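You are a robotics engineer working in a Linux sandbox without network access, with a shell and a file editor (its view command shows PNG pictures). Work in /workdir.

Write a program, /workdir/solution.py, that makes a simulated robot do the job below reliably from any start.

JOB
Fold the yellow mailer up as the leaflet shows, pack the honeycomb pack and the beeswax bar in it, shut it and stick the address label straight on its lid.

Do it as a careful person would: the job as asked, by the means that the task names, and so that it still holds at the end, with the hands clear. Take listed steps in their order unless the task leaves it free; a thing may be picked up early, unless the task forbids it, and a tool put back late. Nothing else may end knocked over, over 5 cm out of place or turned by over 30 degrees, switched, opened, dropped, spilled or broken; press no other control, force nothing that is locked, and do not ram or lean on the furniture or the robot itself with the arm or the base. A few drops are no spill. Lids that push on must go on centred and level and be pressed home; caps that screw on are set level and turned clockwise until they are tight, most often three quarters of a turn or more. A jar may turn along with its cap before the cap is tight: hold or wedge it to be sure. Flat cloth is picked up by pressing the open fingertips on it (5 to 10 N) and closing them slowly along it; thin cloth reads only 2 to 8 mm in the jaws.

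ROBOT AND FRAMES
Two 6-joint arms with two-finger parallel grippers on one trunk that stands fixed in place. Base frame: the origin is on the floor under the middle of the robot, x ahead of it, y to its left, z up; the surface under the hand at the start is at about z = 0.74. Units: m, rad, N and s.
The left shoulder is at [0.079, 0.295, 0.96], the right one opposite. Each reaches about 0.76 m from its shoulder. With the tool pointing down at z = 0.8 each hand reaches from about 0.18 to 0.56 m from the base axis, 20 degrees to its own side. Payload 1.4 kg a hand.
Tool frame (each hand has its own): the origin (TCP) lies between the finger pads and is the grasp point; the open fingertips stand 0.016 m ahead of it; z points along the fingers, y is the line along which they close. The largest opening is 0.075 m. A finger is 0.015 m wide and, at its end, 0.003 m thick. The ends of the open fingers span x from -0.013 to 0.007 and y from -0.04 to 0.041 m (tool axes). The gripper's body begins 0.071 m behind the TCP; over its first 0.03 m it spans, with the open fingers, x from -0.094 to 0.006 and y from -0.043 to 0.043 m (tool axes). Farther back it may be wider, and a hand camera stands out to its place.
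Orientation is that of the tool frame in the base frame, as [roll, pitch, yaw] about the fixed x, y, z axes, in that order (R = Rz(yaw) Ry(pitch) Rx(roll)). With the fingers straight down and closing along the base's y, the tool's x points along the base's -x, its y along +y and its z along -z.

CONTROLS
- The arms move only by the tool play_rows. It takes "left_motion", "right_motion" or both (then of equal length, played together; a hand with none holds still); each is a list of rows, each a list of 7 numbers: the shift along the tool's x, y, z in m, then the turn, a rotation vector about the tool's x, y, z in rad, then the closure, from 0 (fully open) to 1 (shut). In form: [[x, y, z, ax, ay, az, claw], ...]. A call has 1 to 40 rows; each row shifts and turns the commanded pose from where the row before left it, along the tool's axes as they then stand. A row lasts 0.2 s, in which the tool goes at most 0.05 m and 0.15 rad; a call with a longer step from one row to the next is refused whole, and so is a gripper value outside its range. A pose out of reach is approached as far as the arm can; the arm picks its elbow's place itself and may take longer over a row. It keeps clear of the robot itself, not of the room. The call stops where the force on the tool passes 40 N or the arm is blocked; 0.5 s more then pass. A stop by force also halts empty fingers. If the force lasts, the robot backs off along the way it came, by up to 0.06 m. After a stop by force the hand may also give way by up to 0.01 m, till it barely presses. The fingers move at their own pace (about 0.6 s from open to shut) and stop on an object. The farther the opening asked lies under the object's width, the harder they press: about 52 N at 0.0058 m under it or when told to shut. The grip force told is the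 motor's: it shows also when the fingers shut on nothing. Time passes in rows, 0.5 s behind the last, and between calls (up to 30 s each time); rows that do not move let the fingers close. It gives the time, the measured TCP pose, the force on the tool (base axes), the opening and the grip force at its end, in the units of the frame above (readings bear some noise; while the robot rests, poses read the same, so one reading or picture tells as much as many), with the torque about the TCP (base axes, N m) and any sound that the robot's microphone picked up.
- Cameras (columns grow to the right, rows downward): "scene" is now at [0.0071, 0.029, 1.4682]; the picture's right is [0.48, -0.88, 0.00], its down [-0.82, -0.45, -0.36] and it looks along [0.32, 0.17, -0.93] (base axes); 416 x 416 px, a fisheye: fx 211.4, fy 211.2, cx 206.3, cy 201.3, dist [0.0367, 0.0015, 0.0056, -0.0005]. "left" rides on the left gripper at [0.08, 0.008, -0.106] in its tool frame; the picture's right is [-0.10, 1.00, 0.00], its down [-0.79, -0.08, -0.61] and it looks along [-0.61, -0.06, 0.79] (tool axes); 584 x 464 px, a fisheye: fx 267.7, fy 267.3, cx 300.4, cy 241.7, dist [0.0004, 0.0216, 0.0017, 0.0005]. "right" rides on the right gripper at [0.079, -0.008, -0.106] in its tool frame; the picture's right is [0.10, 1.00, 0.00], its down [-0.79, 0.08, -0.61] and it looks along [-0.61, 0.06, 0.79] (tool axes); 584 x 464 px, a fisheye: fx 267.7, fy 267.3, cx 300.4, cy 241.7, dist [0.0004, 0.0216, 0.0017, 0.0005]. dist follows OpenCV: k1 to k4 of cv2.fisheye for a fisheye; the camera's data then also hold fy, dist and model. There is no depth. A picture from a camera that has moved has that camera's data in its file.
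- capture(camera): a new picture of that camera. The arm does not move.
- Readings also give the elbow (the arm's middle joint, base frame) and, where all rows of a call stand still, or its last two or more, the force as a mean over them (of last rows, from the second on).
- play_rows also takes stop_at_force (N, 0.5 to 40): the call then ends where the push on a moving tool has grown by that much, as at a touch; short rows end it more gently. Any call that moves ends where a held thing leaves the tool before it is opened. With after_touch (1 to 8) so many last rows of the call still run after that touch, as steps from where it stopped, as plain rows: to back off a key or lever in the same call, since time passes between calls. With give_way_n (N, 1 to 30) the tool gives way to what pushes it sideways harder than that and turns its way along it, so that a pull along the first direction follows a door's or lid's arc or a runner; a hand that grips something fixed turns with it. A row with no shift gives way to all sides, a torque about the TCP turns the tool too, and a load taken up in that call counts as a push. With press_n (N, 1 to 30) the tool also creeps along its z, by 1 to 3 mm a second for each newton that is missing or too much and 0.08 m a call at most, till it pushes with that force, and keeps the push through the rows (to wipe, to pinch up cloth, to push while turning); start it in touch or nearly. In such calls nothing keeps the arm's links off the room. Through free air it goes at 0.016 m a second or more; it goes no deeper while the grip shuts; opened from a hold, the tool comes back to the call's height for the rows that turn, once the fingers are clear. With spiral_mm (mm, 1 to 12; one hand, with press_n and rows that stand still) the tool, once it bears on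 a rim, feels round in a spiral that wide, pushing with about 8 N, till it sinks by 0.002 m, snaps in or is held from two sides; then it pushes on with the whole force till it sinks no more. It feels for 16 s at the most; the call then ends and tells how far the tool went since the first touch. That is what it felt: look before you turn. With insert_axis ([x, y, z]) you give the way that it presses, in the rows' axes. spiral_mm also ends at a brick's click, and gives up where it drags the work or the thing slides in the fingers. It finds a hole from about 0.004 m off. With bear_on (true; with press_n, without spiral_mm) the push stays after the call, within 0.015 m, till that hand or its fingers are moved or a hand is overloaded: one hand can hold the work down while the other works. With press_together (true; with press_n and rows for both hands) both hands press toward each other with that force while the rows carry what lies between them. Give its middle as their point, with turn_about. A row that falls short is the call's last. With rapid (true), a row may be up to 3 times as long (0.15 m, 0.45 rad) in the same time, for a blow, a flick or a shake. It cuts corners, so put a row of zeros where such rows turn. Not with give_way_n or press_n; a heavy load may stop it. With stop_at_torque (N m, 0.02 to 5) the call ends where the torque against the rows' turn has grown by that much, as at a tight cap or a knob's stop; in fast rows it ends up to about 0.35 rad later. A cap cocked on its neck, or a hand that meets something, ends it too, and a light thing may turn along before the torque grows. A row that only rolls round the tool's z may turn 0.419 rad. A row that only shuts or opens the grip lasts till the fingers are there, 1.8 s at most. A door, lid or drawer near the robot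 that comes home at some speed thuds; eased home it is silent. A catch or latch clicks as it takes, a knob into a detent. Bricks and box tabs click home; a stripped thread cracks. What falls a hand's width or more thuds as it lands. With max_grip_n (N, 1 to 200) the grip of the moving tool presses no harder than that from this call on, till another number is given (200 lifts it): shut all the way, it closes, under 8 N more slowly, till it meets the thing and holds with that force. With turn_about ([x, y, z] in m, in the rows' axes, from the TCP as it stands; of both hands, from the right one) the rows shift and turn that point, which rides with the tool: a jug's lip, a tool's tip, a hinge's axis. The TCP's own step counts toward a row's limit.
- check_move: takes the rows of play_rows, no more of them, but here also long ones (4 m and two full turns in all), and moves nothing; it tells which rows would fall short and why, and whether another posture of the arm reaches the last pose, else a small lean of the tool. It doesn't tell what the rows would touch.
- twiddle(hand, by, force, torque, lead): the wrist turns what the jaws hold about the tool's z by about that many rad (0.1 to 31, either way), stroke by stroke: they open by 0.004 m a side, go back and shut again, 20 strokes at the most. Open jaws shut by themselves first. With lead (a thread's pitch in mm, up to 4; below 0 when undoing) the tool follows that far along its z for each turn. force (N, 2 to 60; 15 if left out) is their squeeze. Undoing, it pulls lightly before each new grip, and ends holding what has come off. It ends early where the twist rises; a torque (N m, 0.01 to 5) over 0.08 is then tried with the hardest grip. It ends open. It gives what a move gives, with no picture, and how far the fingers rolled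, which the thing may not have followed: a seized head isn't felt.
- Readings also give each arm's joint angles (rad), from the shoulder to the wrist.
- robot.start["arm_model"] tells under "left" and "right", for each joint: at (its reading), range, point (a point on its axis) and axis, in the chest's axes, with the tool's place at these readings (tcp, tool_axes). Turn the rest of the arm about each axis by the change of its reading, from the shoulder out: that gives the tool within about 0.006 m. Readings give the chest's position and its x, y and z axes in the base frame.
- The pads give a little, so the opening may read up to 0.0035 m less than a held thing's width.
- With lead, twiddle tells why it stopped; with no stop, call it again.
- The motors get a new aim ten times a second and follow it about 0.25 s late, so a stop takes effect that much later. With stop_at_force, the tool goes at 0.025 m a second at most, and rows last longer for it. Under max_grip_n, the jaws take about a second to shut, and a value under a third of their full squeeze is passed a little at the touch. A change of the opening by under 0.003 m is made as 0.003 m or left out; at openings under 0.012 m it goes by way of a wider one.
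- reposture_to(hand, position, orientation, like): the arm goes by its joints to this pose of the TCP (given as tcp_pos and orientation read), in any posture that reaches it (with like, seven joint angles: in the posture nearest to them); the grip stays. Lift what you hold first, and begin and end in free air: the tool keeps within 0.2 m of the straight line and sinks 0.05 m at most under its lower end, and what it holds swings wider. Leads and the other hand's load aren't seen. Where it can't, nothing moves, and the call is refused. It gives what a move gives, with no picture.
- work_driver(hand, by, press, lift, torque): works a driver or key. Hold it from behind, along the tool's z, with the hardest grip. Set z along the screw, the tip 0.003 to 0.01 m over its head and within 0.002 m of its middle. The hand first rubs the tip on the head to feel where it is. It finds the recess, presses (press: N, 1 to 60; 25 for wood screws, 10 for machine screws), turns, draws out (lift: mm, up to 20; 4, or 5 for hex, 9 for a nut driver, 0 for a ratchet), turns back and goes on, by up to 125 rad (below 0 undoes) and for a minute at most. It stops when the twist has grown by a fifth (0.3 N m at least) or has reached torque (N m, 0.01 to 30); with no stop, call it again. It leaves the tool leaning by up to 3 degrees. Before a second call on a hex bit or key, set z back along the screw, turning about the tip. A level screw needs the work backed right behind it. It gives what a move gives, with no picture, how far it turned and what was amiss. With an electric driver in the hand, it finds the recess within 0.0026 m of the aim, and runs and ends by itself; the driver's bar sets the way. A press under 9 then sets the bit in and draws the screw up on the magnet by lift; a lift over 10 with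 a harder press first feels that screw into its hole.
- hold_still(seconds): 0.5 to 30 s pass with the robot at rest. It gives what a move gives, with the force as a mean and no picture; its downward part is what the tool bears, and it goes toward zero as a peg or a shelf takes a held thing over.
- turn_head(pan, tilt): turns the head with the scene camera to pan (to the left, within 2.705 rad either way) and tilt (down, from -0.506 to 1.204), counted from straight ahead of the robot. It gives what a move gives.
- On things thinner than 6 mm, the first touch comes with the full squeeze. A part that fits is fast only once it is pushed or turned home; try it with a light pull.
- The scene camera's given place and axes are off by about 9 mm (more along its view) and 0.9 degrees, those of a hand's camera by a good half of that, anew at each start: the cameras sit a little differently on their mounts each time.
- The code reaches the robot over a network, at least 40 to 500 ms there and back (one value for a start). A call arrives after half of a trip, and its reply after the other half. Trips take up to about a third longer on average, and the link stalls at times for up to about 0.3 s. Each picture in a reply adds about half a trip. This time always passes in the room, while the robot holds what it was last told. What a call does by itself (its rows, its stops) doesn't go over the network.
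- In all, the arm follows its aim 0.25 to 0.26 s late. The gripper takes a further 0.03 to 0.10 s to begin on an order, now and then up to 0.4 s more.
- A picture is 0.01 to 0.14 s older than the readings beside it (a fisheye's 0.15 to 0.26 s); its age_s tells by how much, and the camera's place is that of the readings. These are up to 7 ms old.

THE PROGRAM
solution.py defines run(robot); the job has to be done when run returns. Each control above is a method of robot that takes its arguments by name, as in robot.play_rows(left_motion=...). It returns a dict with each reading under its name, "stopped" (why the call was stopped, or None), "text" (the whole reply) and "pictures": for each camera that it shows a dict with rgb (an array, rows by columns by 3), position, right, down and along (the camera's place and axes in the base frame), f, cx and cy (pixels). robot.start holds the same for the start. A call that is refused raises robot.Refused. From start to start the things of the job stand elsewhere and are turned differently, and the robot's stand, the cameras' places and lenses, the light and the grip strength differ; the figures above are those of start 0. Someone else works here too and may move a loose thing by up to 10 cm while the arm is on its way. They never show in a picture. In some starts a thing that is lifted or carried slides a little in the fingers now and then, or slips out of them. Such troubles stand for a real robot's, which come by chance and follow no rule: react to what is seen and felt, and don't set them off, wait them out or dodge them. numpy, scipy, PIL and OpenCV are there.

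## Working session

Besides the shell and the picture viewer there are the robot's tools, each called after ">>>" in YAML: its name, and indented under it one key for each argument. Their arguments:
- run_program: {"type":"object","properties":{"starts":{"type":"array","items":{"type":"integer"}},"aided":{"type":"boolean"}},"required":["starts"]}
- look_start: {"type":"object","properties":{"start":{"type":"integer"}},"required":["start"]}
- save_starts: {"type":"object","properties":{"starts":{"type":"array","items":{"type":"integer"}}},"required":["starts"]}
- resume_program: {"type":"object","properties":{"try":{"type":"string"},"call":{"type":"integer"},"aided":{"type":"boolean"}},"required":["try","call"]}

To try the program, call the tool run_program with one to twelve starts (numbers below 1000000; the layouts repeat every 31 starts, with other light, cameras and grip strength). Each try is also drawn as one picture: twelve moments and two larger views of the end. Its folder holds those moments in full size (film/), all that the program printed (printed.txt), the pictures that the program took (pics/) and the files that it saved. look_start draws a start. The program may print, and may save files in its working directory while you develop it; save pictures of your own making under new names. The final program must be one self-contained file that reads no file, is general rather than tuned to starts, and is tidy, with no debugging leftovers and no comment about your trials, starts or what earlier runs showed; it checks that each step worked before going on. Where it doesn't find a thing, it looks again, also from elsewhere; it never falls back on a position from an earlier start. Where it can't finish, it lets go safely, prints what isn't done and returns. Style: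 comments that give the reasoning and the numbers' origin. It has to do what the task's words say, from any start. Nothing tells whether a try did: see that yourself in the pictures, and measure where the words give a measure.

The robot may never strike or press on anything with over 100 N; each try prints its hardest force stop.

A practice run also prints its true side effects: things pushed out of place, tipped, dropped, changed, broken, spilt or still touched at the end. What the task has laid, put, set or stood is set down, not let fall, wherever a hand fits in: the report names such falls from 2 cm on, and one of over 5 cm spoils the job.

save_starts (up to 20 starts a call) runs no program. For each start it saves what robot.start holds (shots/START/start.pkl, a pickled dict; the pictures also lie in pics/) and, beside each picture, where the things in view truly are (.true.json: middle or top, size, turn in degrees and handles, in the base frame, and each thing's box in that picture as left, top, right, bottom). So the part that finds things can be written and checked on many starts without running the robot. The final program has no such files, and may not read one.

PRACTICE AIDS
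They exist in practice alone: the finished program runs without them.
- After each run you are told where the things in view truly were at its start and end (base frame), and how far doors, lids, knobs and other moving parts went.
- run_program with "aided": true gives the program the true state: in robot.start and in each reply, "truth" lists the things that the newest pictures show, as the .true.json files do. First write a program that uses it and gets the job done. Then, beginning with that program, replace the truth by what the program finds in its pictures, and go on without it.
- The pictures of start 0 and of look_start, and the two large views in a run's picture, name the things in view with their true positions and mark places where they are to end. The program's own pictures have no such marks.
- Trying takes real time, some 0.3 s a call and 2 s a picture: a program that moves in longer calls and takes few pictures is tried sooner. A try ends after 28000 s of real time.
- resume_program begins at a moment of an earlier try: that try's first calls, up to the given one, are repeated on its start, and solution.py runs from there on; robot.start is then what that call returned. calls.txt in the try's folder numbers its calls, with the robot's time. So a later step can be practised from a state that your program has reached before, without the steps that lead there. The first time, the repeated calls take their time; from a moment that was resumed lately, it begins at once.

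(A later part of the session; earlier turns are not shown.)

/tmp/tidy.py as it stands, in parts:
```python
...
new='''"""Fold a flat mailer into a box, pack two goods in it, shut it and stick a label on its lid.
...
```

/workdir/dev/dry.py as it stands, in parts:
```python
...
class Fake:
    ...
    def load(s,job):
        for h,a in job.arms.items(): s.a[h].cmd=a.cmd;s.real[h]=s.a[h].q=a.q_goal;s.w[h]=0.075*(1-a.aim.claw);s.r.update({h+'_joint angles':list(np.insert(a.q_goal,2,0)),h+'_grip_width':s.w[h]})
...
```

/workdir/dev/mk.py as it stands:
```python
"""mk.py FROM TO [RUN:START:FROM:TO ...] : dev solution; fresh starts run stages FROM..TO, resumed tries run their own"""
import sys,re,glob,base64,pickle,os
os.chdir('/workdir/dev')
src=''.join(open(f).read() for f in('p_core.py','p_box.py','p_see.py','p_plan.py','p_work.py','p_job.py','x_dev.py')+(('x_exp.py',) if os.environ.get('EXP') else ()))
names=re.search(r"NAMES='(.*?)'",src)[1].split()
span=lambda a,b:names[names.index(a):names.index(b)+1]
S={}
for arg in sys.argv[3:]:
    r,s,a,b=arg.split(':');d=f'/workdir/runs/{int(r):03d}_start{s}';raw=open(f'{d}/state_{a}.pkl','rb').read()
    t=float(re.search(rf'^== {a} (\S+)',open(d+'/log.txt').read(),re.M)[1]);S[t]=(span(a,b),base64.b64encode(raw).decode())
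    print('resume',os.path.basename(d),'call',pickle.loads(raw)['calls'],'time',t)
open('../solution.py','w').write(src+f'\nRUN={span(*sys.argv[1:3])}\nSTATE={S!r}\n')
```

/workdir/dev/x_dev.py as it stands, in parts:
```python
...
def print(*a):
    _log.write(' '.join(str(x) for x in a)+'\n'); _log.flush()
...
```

View /workdir/dev/v.png

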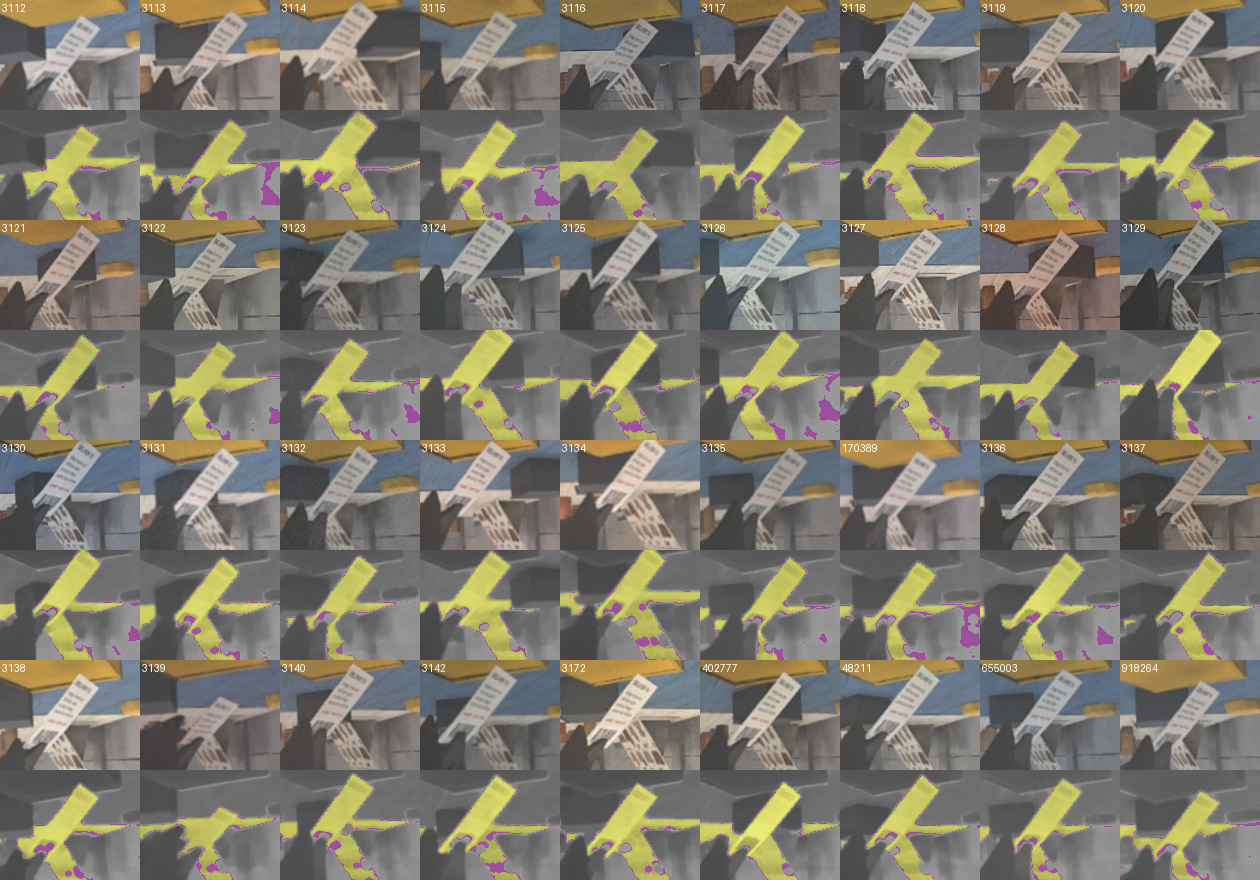

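```bash
cd /workdir/runs; python3 - <<'E'
from PIL import Image
import glob,json
W=Image.new('RGB',(1260,880))
def last(d,c): return sorted(glob.glob(f'{d}/pics/*_{c}.png'))[-1]
for k,d in enumerate(('083_start3139','083_start3138')):
    f=last(d,'left');print(json.load(open(f[:-3]+'json'))['position'],json.load(open(f[:-3]+'json'))['along'])
    W.paste(Image.open(f).crop((195,160,335,290)).resize((560,520),Image.LANCZOS),(k*630,0))
for k,f in enumerate(('083_start3139/pics/575_scene.png','083_start3139/pics/581_scene.png')):
    W.paste(Image.open(f).crop((150,110,360,230)).resize((630,360),Image.LANCZOS),(k*630,520))
W.save('/workdir/dev/v.png')
E
sed -n 512,536p 083_start3139/calls.txt | tr '\n' ';'; echo; tail -62 083_start3138/calls.txt | head -28 | tr '\n' ';'; ls 083_start3139
```

```text
[0.336, 0.2866, 0.8962] [0.4111, -0.907, -0.092]
[0.3386, 0.2914, 0.8949] [0.406, -0.9106, -0.0766]
512 1198.5 s play_rows;513 1202.5 s play_rows;514 1206.4 s play_rows;515 1208.5 s play_rows;516 1211.2 s play_rows;517 1211.4 s capture;518 1212.0 s capture;519 1218.0 s play_rows;520 1218.2 s capture;521 1222.2 s play_rows;522 1227.1 s play_rows;523 1227.2 s capture;524 1233.0 s play_rows;525 1234.5 s play_rows;526 1237.9 s play_rows;527 1242.9 s play_rows;528 1243.0 s capture;529 1243.7 s capture;530 1251.1 s play_rows;531 1251.3 s capture;532 1253.5 s play_rows;533 1255.0 s play_rows;534 1257.5 s play_rows;535 1259.4 s play_rows;536 1263.1 s play_rows;
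490 1112.2 s play_rows;491 1114.2 s play_rows;492 1117.1 s play_rows;493 1117.3 s capture;494 1117.9 s capture;495 1124.0 s play_rows;496 1124.1 s capture;497 1128.3 s play_rows;498 1132.9 s play_rows;499 1133.1 s capture;500 1138.8 s play_rows;501 1140.4 s play_rows;502 1143.9 s play_rows;503 1148.9 s play_rows;504 1149.0 s capture;505 1149.6 s capture;506 1157.0 s play_rows;507 1157.2 s capture;508 1159.3 s play_rows;509 1160.8 s play_rows;510 1163.2 s play_rows;511 1165.1 s play_rows;512 1168.8 s play_rows;513 1171.7 s play_rows;514 1176.7 s play_rows;515 1176.8 s capture;516 1177.1 s capture;517 1181.7 s play_rows;calls.txt
film
film.png
pics
printed.txt
solution.py
```

View /workdir/dev/v.png

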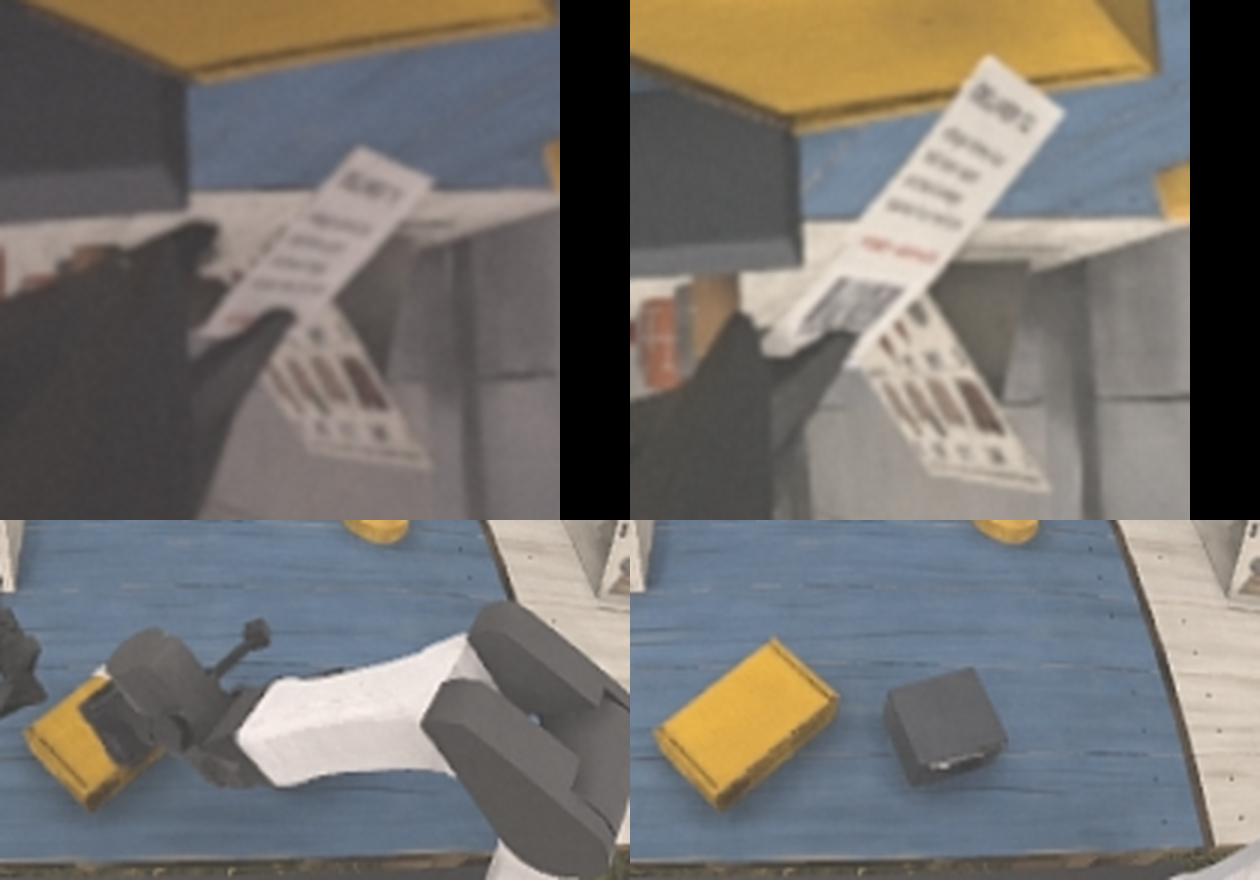

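```bash
cd /workdir/dev; sed -n 150,170p x_dev.py; python3 mk.py find bring
```

```text
        else: print('== DONE',job.rig.reply['time'],Dev.calls,round(time.time()-t0))
        save_state(job,'end')
    except Exception as e:
        print('FAILED',repr(e)); print(traceback.format_exc()[-900:] if not isinstance(e,(Unfinished,Upset)) else '')
    finally:
        pickle.dump(dict(rec=Dev.rec,err={h:a.err for h,a in job.arms.items()}),open('rec.pkl','wb')); pickle.dump(Dev.views,open('views.pkl','wb'))
NAMES='find bring rbe front lfe lbe rfe lr rr seat pack wings tuck close turn label'.split()
_put=Job.put
def put(job,name,goal,grip):
    if TRIAL and name=='pack' and goal.base==FLOOR and not hasattr(job,'tried') and round(job.rig.robot.start['left_tcp_pos'][0]*1e4)%4==0:
        job.tried=1;print('Trying a misplaced pack');goal=Thing(*job.box.p(0,4,0)[:2],goal.yaw+10,goal.size,FLOOR)
    _put(job,name,goal,grip)
Job.put=put;TRIAL=False
```

>>> run_program:
  starts: [3139]
  aided: true

```text
start 3139: the program ran to its end; ended at 263 s after 126 calls; force stops 0; side effects: none; picture: runs/084_start3139/film.png
truly, at the start (base frame, m): yellow mailer middle [0.393, 0.112, 0.741], turned 117.0 degrees; honeycomb pack middle [0.553, 0.401, 0.753], turned 6.0 degrees; yellow mailer inside top [0.39, 0.111, 0.743], turned 117.0 degrees; beeswax bar middle [0.4, 0.381, 0.75], turned -61.0 degrees; address label middle [0.326, -0.194, 0.815], turned -73.0 degrees; yellow mailer left lid wing middle [0.285, -0.063, 0.741], turned to 0.0 degrees (shut 90.0, open 0.0); yellow mailer lid middle [0.238, 0.034, 0.741], turned to -0.0 degrees (shut 90.0, open 0.0); yellow mailer left back ear middle [0.37, -0.035, 0.741], turned to 0.0 degrees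 (shut 90.0, open 0.0); yellow mailer tuck flap middle [0.164, -0.003, 0.741], turned to -0.0 degrees (shut 90.0, open 0.0); yellow mailer back wall middle [0.315, 0.073, 0.741], turned to -0.0 degrees (shut 90.0, open 0.0); label feeder middle [0.367, -0.182, 0.777], turned -73.0 degrees; yellow mailer right lid wing middle [0.188, 0.13, 0.741], turned to 0.0 degrees (shut 90.0, open 0.0); yellow mailer left outer wall middle [0.451, -0.002, 0.741], turned to -0.0 degrees (shut 90.0, open 0.0); yellow mailer left wall top middle [0.465, -0.03, 0.741], turned to 0.0 degrees (shut 90.0, open 0.0); yellow mailer right back ear middle [0.262, 0.181, 0.741], turned to 0.0 degrees (shut 90.0, open 0.0); yellow mailer left inner wall middle [0.48, -0.059, 0.741], turned to 0.0 degrees (shut 90.0, open 0.0)
truly, at the end (base frame, m): yellow mailer middle [0.389, 0.127, 0.742], turned -90.0 degrees; honeycomb pack middle [0.553, 0.401, 0.753], turned 6.0 degrees; yellow mailer inside top [0.393, 0.127, 0.743], turned -90.0 degrees; beeswax bar middle [0.397, 0.472, 0.75], turned 27.0 degrees; address label middle [0.326, -0.194, 0.815], turned -73.0 degrees; yellow mailer left inner wall middle [0.39, 0.319, 0.741], turned to 0.1 degrees (shut 90.0, open 0.0); yellow mailer left front ear middle [0.303, 0.249, 0.742], turned to 0.1 degrees (shut 90.0, open 0.0); yellow mailer left wall top middle [0.39, 0.287, 0.742], turned to -0.1 degrees (shut 90.0, open 0.0); yellow mailer left outer wall middle [0.39, 0.254, 0.742], turned to 0.0 degrees (shut 90.0, open 0.0); label feeder middle [0.367, -0.182, 0.777], turned -73.0 degrees
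truly, parts that move: yellow mailer left lid wing turns from 90 (shut) to 0 (open) degrees: 0 at the start, 0 to 0.4 on the way, 0.4 at the end; yellow mailer lid turns from 90 (shut) to 0 (open) degrees: -0 at the start, -0 to -0 on the way, -0 at the end; yellow mailer left back ear turns from 90 (shut) to 0 (open) degrees: 0 at the start, 0 to 0.4 on the way, 0.3 at the end; yellow mailer tuck flap turns from 90 (shut) to 0 (open) degrees: -0 at the start, -0 to 0.3 on the way, 0.3 at the end; yellow mailer back wall turns from 90 (shut) to 0 (open) degrees: -0 at the start, -0 to -0 on the way, 0 at the end; yellow mailer right lid wing turns from 90 (shut) to 0 (open) degrees: 0 at the start, 0 to 0.5 on the way, 0.5 at the end; yellow mailer left outer wall turns from 90 (shut) to 0 (open) degrees: -0 at the start, -0 to 0.1 on the way, 0 at the end; yellow mailer left wall top turns from 90 (shut) to 0 (open) degrees: 0 at the start, -0.2 to 0 on the way, -0.1 at the end
```

```bash
cp /workdir/dev/old/81/solution_final.py /workdir/solution.py; wc /workdir/solution.py; cd /workdir/dev; for f in p_*.py; do cmp $f old/81/$f; done; sed -n 945,1090p p_job.py
```

```text
  2294  16435 125283 /workdir/solution.py
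        lid = self.stations["lid"]
        ahead, left = (lid.p(0, 0, 0) - self.arms["right"].point[0])[:2]
        goal = lid.at(lid.x, lid.y, np.degrees(np.arctan2(left, ahead)) - 96)
        for _ in range(4):
            if not near(self.box, goal, 0.025, 7):
                with contextlib.suppress(Upset):
                    self.carry(goal)
                self.look()

    def on_label(self, label, way, y, z, tilt, opening=0):
        """The hand at a label's free end, pointing along it and down by tilt, one finger over the other."""
        return Aim(label.p(0, y, z), rz(label.yaw) @ tool(Y, way * X, 90 - tilt), claw(opening))

    def address(self):
        """The label's place on the shut lid, as the leaflet shows it."""
        x, y, top = self.box.p(21, 0, 61)
        return Thing(x, y, self.box.yaw, THINGS["label"][0], top)

    def peel(self, deeper):
        """The label's end stands out over the feeder's bar: the lower finger goes under it and bends it up, and the
        hand draws it off upward. Gives the side that the camera is on."""
        arm, view = self.arms["right"], self.look()

        def path(label, way, tilt):
            s, c = np.sin(np.radians(tilt)), np.cos(np.radians(tilt))
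            lower = lambda y, z, opening: self.on_label(label, way, y + s * opening / 2,
                                                        z + c * opening / 2, tilt, opening)
            # The lower fingertip passes 9 mm clear of the label's end,
            # goes level under it, and then round the bar, 24 mm from that end.
            start = lower(-40 - (9 - 10 * c) / s, -10, 44)
            curl = np.r_[np.linspace((deeper - 31, -10, 44), (deeper - 29, 1, 28), 5),
                         np.linspace((deeper - 29, 1, 28), (-23, 11, 12), 5)[1:]]
            off = (-20, 14, 0), (-23, 28, 0), (-30, 50, 0), (-30, 90, 0)
            return [start.but(-start.R[:, 2] * 0.04), start] + [lower(*at) for at in (*curl, *off)]

        feeder, label = self.find("feeder", view), self.find("label", view)
        label.yaw += 180 * (rz(label.yaw)[:2, 1] @ [feeder.x - label.x, feeder.y - label.y] < 0)
        way, tilt = self.room("right", but=["label", "feeder"]).best(
            ((way, tilt) for tilt in (45, 50, 40, 55, 35, 60, 65) for way in (1, -1)),
            lambda how: [path(label, *how)[k] for k in (0, 1, 2, 11, 14)]
            + [self.on_label(self.address(), how[0], -25, 10, 40)])
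        print("peel", way, tilt)  # dev
        self.travel("right", path(label, way, tilt)[0], rest=2)
        seen = self.spot(self.eyes.view("right"), "label", 0.04)
        if seen is None or not near(seen, label, 0.015, 10, 180):
            raise Upset("the label is not where it was")
        seen.yaw = label.yaw + (seen.yaw - label.yaw + 90) % 180 - 90
        aims = path(seen, way, tilt)
        self.rig.go("right", *aims[:2], step=0.012, rest=1)
        self.rig.go("right", aims[2], step=0.005, rest=1)
        self.rig.go("right", *aims[3:11], rest=1)
        # jaws that snap shut would wrench at the part that still sticks
        self.rig.go("right", aims[11], rest=5, max_grip_n=7)
        self.show("shut", "right")  # dev
        self.rig.go("right", *aims[12:], step=0.006, rest=1)
        self.show("peeled", "right")  # dev
        del self.things["label"]
        arm.load, self.origins["right"] = block(np.linspace(-25, 25, 6), (0,), np.linspace(20, 82, 7)) / 1000, aims[12]
        return way

    def lay(self, way):
        """The far end goes down first and sticks; the hand then lowers the rest,
        and the other hand pins it while the fingers leave."""
        arm, place, tilt = self.arms["right"], self.address(), 40
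        # the label in the hand: its shift across, how far it stands out of the fingers, its turn and its droop
        held = np.array([0, 66, 0, 4.0])
        steep = lambda: held[1] * np.sin(np.radians(tilt + held[3])) * 0.97

        def grip(z, hover=0.0):
            # with the far end in its place and the fingers z over the lid; the label bends, which shortens it a little
            aim = self.on_label(place, way, 40 - np.sqrt(held[1] ** 2 - 1.15 * z * z), z + hover, tilt)
            normal = aim.R[:, 1] * np.sign(aim.R[2, 1])
            return aim.but(place.p(-held[0], 0, 0) - place.p(0, 0, 0), R=rot(normal * -np.radians(held[2])) @ aim.R)

        def sheet(x):
            tip, R = arm.pose()
            normal = R[:, 1] * np.sign(R[2, 1])
            corners = block((-25, 25), (x[1] - 80, x[1]), (0, 0.2)) @ (rz(x[2]) @ rx(-x[3])).T + [x[0], 0, 0]
            return [tip + corners @ [cross(R[:, 2], normal), R[:, 2], normal] / 1000]

        self.travel("right", grip(steep(), 25))
        load, arm.load = arm.load, Arm.load
        turns = [self.box.R @ tool(rz(yaw) @ Y, rz(yaw) @ -X, 0, pitch)
                 for pitch in (30, 40, 50) for yaw in (0, -15, -30)]
        dab = self.room("left", beside=[grip(8).but(claw=claw(14))], but=PANELS).best(
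            (Aim(place.p(0, 24, 0), R, 1, TIP + [0.006, 0, 0]) for R in turns),
            lambda aim: [aim, aim.but(-aim.R[:, 2] * 0.05)])
        arm.load = load
        self.travel("left", dab.but(-dab.R[:, 2] * 0.11 + self.box.R @ Y * 0.02, claw=0), rest=1)
        self.confirm()
        view = self.eyes.view("left")
        # a large turn is believed only if it explains the outline clearly better than a small one
        small, large = [view.fit(lambda x: sheet(held + x), [4, 5, turn, 3], "white", (25, 15, 8, 4, 2))
                        for turn in (2, 8)]
        change, _, found = large if large[2] > small[2] + 0.1 else small
        held += change
        # The label was taken straight and by its middle, and the hands are known to each other only within 6 mm
        # and 3 degrees. So only what goes beyond that counts as a slide in the fingers.
        held[[0, 2]] -= np.clip(held[[0, 2]], [-6, -3], [6, 3])
        self.measured(view, sheet(held), held, found)  # dev
        arm.load = Arm.load
        if found < 0.3:
            raise Upset("the label is not in the hand")
        self.rig.go("right", grip(steep(), 15), grip(steep()), grip(25), grip(10), step=0.004, rest=1)
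        self.show("laid", "right")  # dev
        self.rig.go("left", dab.but(-dab.R[:, 2] * 0.02), rest=1)
        self.press("left", dab, 12)
        free = arm.aim.but(arm.aim.R[:, 1] * np.sign(arm.aim.R[2, 1]) * 0.006, claw=claw(12))
        self.rig.go("right", free, rest=2)
        self.rig.go("right", free.but(self.box.R @ -Y * 0.04), step=0.004)
        self.show("back", "right")  # dev
        self.stow("right")
        # from the part that sticks outward, so that no blister is left
        for y in (10, -3, -15, -26, -35, 35):
            slack, spot = self.arms["left"].aim.but(push=np.zeros(3)), dab.but(p=place.p(0, y, 0))
            self.rig.go("left", slack, slack.but(UP * 0.014), spot.but(UP * 0.012), step=0.012)
            self.press("left", spot, 10)

    def label(self):
        """Peel the label, lay it and look at it. After a miss, the finger tries deeper or less deep under its end."""
        way = None
        for deeper in (0, 3, -3, 6, 0):
            try:
                if not len(self.arms["right"].load):
                    way = self.peel(deeper)
                self.lay(way)
            except Upset as upset:
                print("Trying again:", upset)
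                self.look()
                continue
            view = self.look()
            self.things["label"] = self.address()
            seen = self.spot(view, "label", 0.08)
            if seen and near(seen, self.address(), 0.02, 6, 180):
                return
            raise Unfinished("the label does not lie straight in its place")
        raise Unfinished("the label could not be taken")
```

```bash
cd /workdir/dev; cat p_work.py
```

```text
# ======== What all steps need

OTHER = {"left": "right", "right": "left"}
# the front edge of the robot's trunk, on which the arms stand
TRUNK = skin(block((0.1, 0.14), (-0.4, 0.4), (0.85, 0.9)), 0.015)
# Of each thing: its size in mm, the height it lies at,
# its kind of colour, and the side of the table where the search begins.
THINGS = {"feeder": ((120, 112, 76), TABLE, "dark", -0.3), "label": ((50, 80, 0.2), TABLE + 0.0755, "white", -0.3),
          "bar": ((75, 32, 20), TABLE, "yellow", 0.3), "pack": ((84, 57, 27), TABLE, "pale", 0.3)}
GOODS = ("pack", "bar")
FLOOR = TABLE + CARD / 1000


def gap(points, tree):
    """The least distance between two sets of points, up to 4 cm."""
    return min(tree.query(points, distance_upper_bound=0.04)[0].min(), 0.04)


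def near(a, b, metres, degrees, symmetry=360):
    """Whether two poses lie within some distance and angle of each other."""
    turn = (a.yaw - b.yaw + symmetry / 2) % symmetry - symmetry / 2
    return np.hypot(a.x - b.x, a.y - b.y) < metres and abs(turn) < degrees


class Room:
    """How much room a hand has, as a part of what it needs:
    38 mm to the robot, 10 mm to card and things, 15 mm over the table."""

    def __init__(self, arm, hard, soft):
        self.arm = arm
        self.hard, self.soft = cKDTree(np.vstack([TRUNK] + hard)), cKDTree(np.vstack([TRUNK] + soft))

    def at(self, q, claw, aim=None):
        """At an aim, unlike on the way to it, the fingers' ends may come down to the table."""
        points, pose = self.arm.shape(q, claw), self.arm.aim_at(q, claw)
        low = points[np.linalg.norm(points - pose.p, axis=1) > 0.06, 2] if aim else points[:, 2]
        # The robot stops short of an order that takes a hand too near its trunk's edge. It goes by the pose as
        # ordered, which for a hard push lies 20 mm beyond the true one.
        p, R = self.arm.order(q, aim or pose)
        ordered = (points - pose.p) @ pose.R @ R.T + p + R @ TIP
        ahead = ordered[(ordered[:, 2] < 0.89) & (np.abs(ordered[:, 1]) < 0.43), 0].min(initial=1) - self.arm.limit
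        return min(gap(points, self.hard) / 0.038, gap(points, self.soft) / 0.01,
                   (low.min() - TABLE) / 0.015, ahead / 0.012)

    def best(self, choices, aims=lambda choice: choice, least=-1.0):
        """The first of the choices whose aims are all in reach and have room, else the one that has most."""
        best = (least, None)
        for choice in choices:
            room = 1.0
            for aim in aims(choice):
                q = self.arm.posture(aim)
                room = min(room, least if q is None else self.at(q, aim.claw, aim))
                if room <= best[0]:
                    break
            if room > best[0]:
                best = (room, choice)
            if room >= 1:
                break
        if best[0] < 0.8: print("tight", self.arm.name, round(best[0], 2))  # dev
        if best[1] is None:
            raise Upset(f"the {self.arm.name} hand does not reach there")
        return best[1]


class Worker:
    """What all steps need: moving through free air, pressing, pinching, and knowing where things are."""

    def __init__(self, robot):
        self.rig = Rig(robot)
        self.arms = self.rig.arms
        self.eyes = Eyes(self.rig)
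        # only the middle of the first search: the blank is looked for within 35 cm of it, turned any way
        self.box = Box(0.45, 0, 0)
        # at the last look: the angles that fitted best,
        # and the part of its silhouette that the mailer left unfilled, in square cm
        self.seeming, self.misfit = {}, 0.0
        self.things = {}
        # where each hand took up what it carries
        self.origins = {}
        self.table = None

    def room(self, hand, folds=(), beside=None, but=()):
        """The room left by the things and the card (but for those named), by the card in further states (folds),
        and by the other hand at some aims (beside)."""
        other = self.arms[OTHER[hand]]
        beside = [other.aim] if beside is None else beside
        soft = [fold if isinstance(fold, np.ndarray) else self.box.standing(fold, but) for fold in (None, *folds)]
        soft += [thing.points() for name, thing in self.things.items() if name not in but]
        soft += [self.table.wall] if self.table else []
        return Room(self.arms[hand], [other.sweep(beside)] if beside else [], soft)

    def travel(self, hand, goal, rest=0):
        """Go through free air. Lines between postures stay in reach;
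        detours lead over the top or round by the shoulder."""
        arm, room, out = self.arms[hand], self.room(hand), -SIGN[hand]
        start = arm.aim
        posture = lambda aim, q=arm.q_home: arm.solve(aim.tip(), aim.R, q)[0]
        first, last = arm.q_goal, posture(goal)
        enough = min(1, room.at(first, start.claw) * 0.9, room.at(last, goal.claw) * 0.9)
        lifts = np.array([(0, 0, 0), (0, 0, 0.06), (0, 0, 0.13),
                          (-0.05, out * 0.06, 0.08), (0, out * 0.12, 0.1), (0, 0, 0.22)])
        outs = [posture(start.but(lift), first) for lift in lifts]
        ins = [posture(goal.but(lift), last) for lift in lifts]
        middles = [[]] + [[posture(Aim([0.33, out * 0.33, TABLE + z], DOWN, 0))] for z in (0.16, 0.26)]
        routes = [[first, a] + middle + [b, last] for a in outs for b in ins for middle in middles]
        known = {}

        def leg(a, b):
            if (id(a), id(b)) not in known:
                postures = np.linspace(a, b, int(np.abs(b - a).max() / 0.05) + 2)
                known[id(a), id(b)] = min(room.at(q, start.claw if a is first else goal.claw) for q in postures)
            return known[id(a), id(b)]

        best = (-np.inf, None)
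        for route in sorted(routes, key=lambda route: np.linalg.norm(np.diff(route, axis=0), axis=1).sum()):
            least = np.inf
            for a, b in zip(route, route[1:]):
                least = min(least, leg(a, b))
                if least <= best[0]:
                    break
            else:
                best = (least, route)
                if least >= enough:
                    break
        if best[0] < enough: print("tight travel", hand, round(best[0], 2), round(enough, 2))  # dev
        # the steps stay a little under a row's limits, so that the arm keeps to the route
        path = []
        for a, b in zip(best[1], best[1][1:]):
            p, q = arm.aim_at(a, 0), arm.aim_at(b, 0)
            rows = max(np.linalg.norm(q.p - p.p) / 0.04,
                       np.linalg.norm(rotvec(p.R.T @ q.R)) / 0.125, np.abs(b - a).max() / 0.15)
            path += [arm.aim_at(q, start.claw if a is first else goal.claw)
                     for q in np.linspace(a, b, int(np.ceil(rows - 0.02)) + 1)[1:]]
        self.rig.go(hand, *path, goal, step=0.049, turn=0.148, rest=rest)
        # In free air the hand rests within 6 mm of its aim. If it does not, the rows start from another pose than is
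        # thought, which would put all later ones off.
        print("lag", round(np.linalg.norm(arm.where() - goal.p) * 1000, 1))  # dev
        if np.linalg.norm(arm.where() - goal.p) > 0.009:
            print("Trying to sync", hand)  # dev
            self.rig.anchor(hand)
            self.rig.go(hand, goal, rest=rest)

    def touch(self, hand, aim):
        """Come down on something, and give the shift from the aim to its true height.
        The calibration leaves up to 5 mm of doubt about that. The arm yields 0.7 mm
        to a newton, and the hand another 0.2 mm, which the readings do not show."""
        arm = self.arms[hand]
        self.rig.go(hand, aim.but(UP * 0.004), aim.but(-UP * 0.004), step=0.004, rest=1)
        # in free air the reading stays within 4 N and the hand within 4 mm of its aim
        if arm.force[2] < 7 and arm.where()[2] - arm.aim.p[2] < 0.0055:
            self.rig.go(hand, aim.but(-UP * 0.008), rest=1)
        self.show("touch", hand)  # dev
        return UP * (arm.where()[2] - aim.p[2] + 0.0002 * arm.force[2])

    def press(self, hand, aim, force):
        """Touch first, then bear on: a fingertip that is loaded in the air runs sideways."""
        self.bear(hand, aim.but(self.touch(hand, aim)), force)

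    def bear(self, hand, aim, force):
        """Push down on what the fingertip touches."""
        arm = self.arms[hand]
        self.rig.go(hand, aim.but(-UP * 0.0002 * force, push=-UP * force), rest=1)
        self.show("press", hand)  # dev
        # a hand that leans bends more than is allowed for
        if arm.force[2] < 0.9 * force:
            self.rig.go(hand, arm.aim.but(push=-UP * min(2.1 * force - arm.force[2], 1.5 * force)), rest=1)
            self.show("more", hand)  # dev

    def pressing(self, hand, points):
        """Ways to press on some points with the lowest corner of the shut fingertips, upright hands first."""
        turns = [tool(rz(yaw) @ Y, rz(yaw) @ -X, lean, pitch)
                 for yaw in sorted(range(-120, 121, 20), key=lambda yaw: abs(yaw - 10 * SIGN[hand]))
                 for pitch in (0, 15, 30, 42) for lean in (0, -15, 15, -30, 30, -42, 42)]
        return [[Aim(p, R, 1, corner(R)) for p in points]
                for R in sorted(turns, key=lambda R: round(R[2, 2], 3)) if R[2, 2] < -0.63]

    def pinch(self, hand, aim, depth=0.03, shut=None):
        """Come along the fingers, and shut them on card."""
        self.travel(hand, aim.but(-aim.R[:, 2] * depth))
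        self.confirm()
        self.rig.go(hand, aim, step=0.015, max_grip_n=200)
        self.rig.go(hand, shut or aim.but(claw=1), rest=1)
        self.show("pinched", hand)  # dev
        self.check_pinch(hand)

    def check_pinch(self, hand):
        # card of 2.6 mm reads 1.3 to 2.5 mm, since the pads give
        if self.arms[hand].width < 0.0007:
            raise Upset(f"the {hand} hand has no card between its fingers")

    def let_go(self, hand, depth=0.045):
        """Open the jaws a little, and back off along the fingers."""
        aim = self.arms[hand].aim
        aim = aim.but(claw=min(aim.claw, claw(25)), push=np.zeros(3), twist=np.zeros(3))
        self.rig.go(hand, aim, rest=2, max_grip_n=200)
        self.rig.go(hand, aim.but(-aim.R[:, 2] * depth), step=0.02)

    def stow(self, *hands):
        """Let go of the card, and take the hands out of the scene camera's view of the table."""
        for hand in hands or HANDS:
            with contextlib.suppress(Upset):
                self.withdraw(hand)
            # a hand that has met something on the way backs off from there and looks for another way
            if hand in self.rig.blocked:
                self.withdraw(hand)

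    def withdraw(self, hand):
        """End a pinch or a push, and go to the side of the trunk."""
        arm, aside = self.arms[hand], Aim([0.22, -SIGN[hand] * 0.52, 0.97], rz(-SIGN[hand] * 40) @ DOWN, 1)
        blocked = hand in self.rig.blocked
        self.rig.blocked.discard(hand)
        if (blocked or arm.aim.claw == 1) and arm.width > 0.0007 and not len(arm.load):
            self.let_go(hand)
        elif blocked or arm.aim.push.any():
            slack = arm.aim.but(push=np.zeros(3))
            self.rig.go(hand, slack, slack.but(-slack.R[:, 2] * 0.01 + UP * 0.015))
        if not np.allclose(arm.aim.p, aside.p, atol=0.03):
            self.travel(hand, aside)

    def give_up(self):
        """Take back what is carried, let go, and get out of the way."""
        for hand, arm in self.arms.items():
            with contextlib.suppress(Upset, self.rig.robot.Refused):
                if len(arm.load):
                    self.travel(hand, self.origins[hand].but(UP * 0.02))
                    self.rig.go(hand, self.origins[hand], step=0.005, rest=1)
                    arm.load = Arm.load
                    self.rig.go(hand, arm.aim.but(claw=0), arm.aim.but(UP * 0.05, claw=0), step=0.01, max_grip_n=200)
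                self.stow(hand)

    def views(self):
        """Pictures of the table to search in: straight ahead, then with the head turned other ways."""
        self.stow()
        yield self.eyes.view()
        for pan, tilt in ((0.5, 1.1), (-0.5, 1.1), (0, 0.9)):
            self.rig.robot.turn_head(pan=pan, tilt=tilt)
            self.rig.wait(0.5)
            view = self.eyes.view()
            self.rig.robot.turn_head(pan=0, tilt=1.2)
            yield view

    def locate(self, view, box, *wider):
        """The mailer in a picture: where it was, or else in ever wider searches (metres, degrees). Gives it, the part
        of its outline that was found, and the creases' angles as they seem."""
        loose = {name: 8 for name, angle in box.angles.items() if angle}
        best, found = view.refine(box, "yellow", loose)
        for reach, turn in ((0.13, 35), *wider):
            other, better = view.refine(view.match(box, "yellow", reach, range(-turn, turn + 1, 5))[0],
                                        "yellow", loose, (8, 5, 3, 2))
            if better > 1.2 * found:
                best, found = other, better
            if found > 0.7:
                break
        return box.at(best.x, best.y, best.yaw), found, best.angles

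    def glance(self, view, others=(), wider=()):
        """Find the mailer, folded as is thought unless one of some other states fills its silhouette better by 5 square
        cm. Tells whether it was seen."""
        fits = [self.locate(view, self.box.at(self.box.x, self.box.y, self.box.yaw, **state), *wider)
                for state in ({}, *others)]
        gains = [view.agreement(box) + 5 * (k == 0) for k, (box, *_) in enumerate(fits)]
        box, found, seeming = fits[np.argmax(gains)]
        self.seen(view, box, found, gains)  # dev
        if found > 0.35:
            self.box, self.seeming, self.misfit = box, seeming, view.misses(box)
        return found > 0.35

    def look(self, *others):
        """Find the mailer and whatever else has been moved. Gives the picture."""
        for view in self.views():
            # the folded box looks much the same from behind, so only the flat blank is tried all the way round
            if self.glance(view, others, [(0.35, 80 if self.box.angles["back"] else 180)]):
                gone = [name for name, thing in self.things.items()
                        if thing.base == FLOOR or thing.base == TABLE and view.misses(thing) > 4]
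                for name in gone + ["label"] * ("feeder" in gone and "label" in self.things):
                    self.find(name, view)
                return view
        raise Unfinished("the mailer was not found")

    def moved(self):
        """The mailer may have been moved while a hand was on its way; the table then shows where card should be."""
        return self.eyes.view().misses(self.box) > self.misfit + 4

    def confirm(self):
        if self.moved():
            raise Upset("the mailer is not where it was")

    def besides(self, name):
        return [thing for other, thing in self.things.items() if other != name]

    def likeliest(self, name, rough, match):
        """The best match, and its score, of a thing at a rough place. One of the goods that has fallen may lie on its
        side, but that has to show clearly."""
        length, width, height = THINGS[name][0]
        lying = lambda *size: match(Thing(rough.x, rough.y, rough.yaw, size, rough.base))
        flat = lying(length, width, height)
        tipped = lying(length, height, width) if name in GOODS else flat
        self.likelies(name, flat, tipped)  # dev
        return tipped if tipped[1] > flat[1] + 0.06 else flat

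    def spot(self, view, name, reach):
        """A thing's place in one picture, or None."""
        size, base, kind, side = THINGS[name]
        known = name != "label" and grown(view.covers(self.box, *self.besides(name)), 0.004)
        last = self.things.get(name, Thing(0.45, side, 0, size, base))
        rough, _ = view.match(Thing(last.x, last.y, last.yaw, last.size, base if name in GOODS else last.base),
                              kind, reach, range(0, 180, 10), known)
        # the silhouette changes with the place, so it is drawn anew where the thing was found
        thing, score = self.likeliest(name, rough, lambda thing: view.match(thing, kind, 0.04, range(-8, 9, 4), known))
        thing, found = view.refine(thing, kind, radii=(5, 3, 2) if view.source[0] == "scene" else (12, 7, 4, 2))
        self.spotted(view, name, thing, score, found)  # dev
        # a thing in plain view scores 0.55 to 0.95, one that is partly hidden less
        return thing if score > 0.42 and found > 0.25 else None

    def boxed(self, view, name):
        """The place of one of the goods inside the open box, or None."""
        box = self.box
        if name in GOODS and box.angles["right inner"]:
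            opening = fill([view.shadow(placed(block((-86, 86), (-53, 53), [58]), box))])
            blind = ~opening | grown(view.covers(*self.besides(name)), 0.004)
            thing, score = self.likeliest(name, Thing(box.x, box.y, box.yaw, None, FLOOR),
                                          lambda thing: view.match(thing, "bright", 0.08, range(0, 180, 5), blind, 0))
            self.spotted(view, name, thing, score, -1)  # dev
            # the smooth shading of an empty floor scores up to 0.3, a sharp outline about 0.5
            return thing if score > 0.38 else None

    def find(self, name, view=None):
        """Search the box and the table for a thing, in new pictures too if need be."""
        for view in itertools.chain([view] if view else [], self.views()):
            thing = self.boxed(view, name) or self.spot(view, name, 0.4)
            if thing:
                self.things[name] = thing
                return thing
        raise Unfinished(f"the {name} was not found")

    def viewpoints(self, hand, count):
        """Postures of many kinds from which a hand's camera sees the
        blank in the half of its picture that the fingers leave free."""
        arm, room, middle, chosen = self.arms[hand], self.room(hand), self.box.p(*PIVOT), []
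        out = np.degrees(np.arctan2(*(middle - arm.point[0])[1::-1]))
        for turn, lean, pitch, back in qmc.Halton(4, seed=len(self.eyes.sights)).random(300):
            R = rz(out + 160 * turn - 80) @ tool(Y, -X, 70 * lean - 35, 45 * pitch)
            aim = Aim(middle - R @ (unit([-0.35, 0, 1]) * (0.22 + 0.11 * back) + [0.08, 0, -0.122]), R, 1)
            q = arm.posture(aim)
            if q is not None and aim.p[2] > TABLE + 0.07 and room.at(q, 1) >= 1:
                chosen.append((q, aim))
                if len(chosen) == count:
                    break
        while chosen:
            chosen.sort(key=lambda choice: np.abs(choice[0] - arm.q_goal).max())
            yield chosen.pop(0)[1]

    def calibrate(self, count):
        """The readings are some degrees off. The blank's known outline, seen from many postures, tells by how much."""
        eyes, todo, view = self.eyes, list(HANDS), self.look()
        eyes.blanks.append(self.box)
        eyes.sight(view)
        for _ in range(5):
            hand, before, first = todo[0], self.box, len(eyes.sights)
            for aim in self.viewpoints(hand, count):
                self.travel(hand, aim, rest=1)
                eyes.sight(eyes.view(hand))
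            view = self.look()
            # the pictures count only if the blank has lain still meanwhile
            if near(before, self.box, 0.004, 1) and len(eyes.sights) >= first + count // 2:
                todo.pop(0)
            else:
                del eyes.sights[first:]
                eyes.blanks.append(self.box)
            eyes.sight(view)
            if not todo:
                eyes.calibrate()
                for arm in self.arms.values():
                    arm.aim = arm.aim_at(arm.q_goal, arm.aim.claw)
                self.box = eyes.blanks[-1]
                return
        raise Unfinished("the hands' cameras did not see the blank well")
```

```bash
cd /workdir; ls runs/083_start3139/pics | tail -40; ls runs/084_start3139; tail -30 runs/083_start3139/printed.txt; sed -n 525,585p runs/083_start3139/calls.txt | cut -c1-160
```

```text
511_scene.json
511_scene.png
513_scene.json
513_scene.png
553_scene.json
553_scene.png
554_left.json
554_left.png
556_scene.json
556_scene.png
559_scene.json
559_scene.png
564_scene.json
564_scene.png
565_scene.json
565_scene.png
567_right.json
567_right.png
575_scene.json
575_scene.png
576_left.json
576_left.png
581_scene.json
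581_scene.png
585_scene.json
585_scene.png
589_scene.json
589_scene.png
593_scene.json
593_scene.png
597_scene.json
597_scene.png
601_scene.json
601_scene.png
605_scene.json
605_scene.png
609_scene.json
609_scene.png
613_scene.json
613_scene.png
calls.txt
film
film.png
log.txt
pics
plan.pkl
printed.txt
rec.pkl
solution.py
state_bring.pkl
state_end.pkl
state_find.pkl
views.pkl
Trying again: the label is not in the hand
Trying again: the right hand does not reach there
Trying again: the right hand does not reach there
Trying again: the right hand does not reach there
Trying again: the right hand does not reach there
Stopped: the label could not be taken. Not done: stick the label on.
525 1234.5 s play_rows
526 1237.9 s play_rows
527 1242.9 s play_rows
528 1243.0 s capture
529 1243.7 s capture
530 1251.1 s play_rows
531 1251.3 s capture
532 1253.5 s play_rows
533 1255.0 s play_rows
534 1257.5 s play_rows
535 1259.4 s play_rows
536 1263.1 s play_rows
537 1265.6 s play_rows
538 1270.6 s play_rows
539 1270.8 s capture
540 1271.1 s capture
541 1276.5 s play_rows
542 1277.8 s play_rows
543 1279.1 s play_rows
544 1285.9 s play_rows
545 1286.1 s capture
546 1287.7 s play_rows
547 1289.0 s play_rows
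548 1290.9 s play_rows
549 1291.1 s capture
550 1293.4 s play_rows
551 1294.7 s play_rows
552 1296.6 s play_rows
553 1296.8 s capture
554 1298.5 s play_rows
555 1299.8 s play_rows
556 1301.9 s play_rows
557 1302.1 s capture
558 1304.7 s play_rows
559 1306.0 s play_rows
560 1308.1 s play_rows
561 1308.3 s capture
562 1310.1 s play_rows
563 1311.3 s play_rows
564 1313.5 s play_rows
565 1313.6 s capture
566 1316.2 s play_rows
567 1317.4 s play_rows
568 1319.6 s play_rows
569 1319.8 s capture
570 1321.5 s play_rows
571 1322.8 s play_rows
572 1325.0 s play_rows
573 1325.1 s capture
574 1327.3 s play_rows
575 1328.6 s play_rows
576 1330.8 s play_rows
577 1331.0 s capture
578 1332.7 s play_rows
579 1334.0 s play_rows
580 1336.2 s play_rows
```

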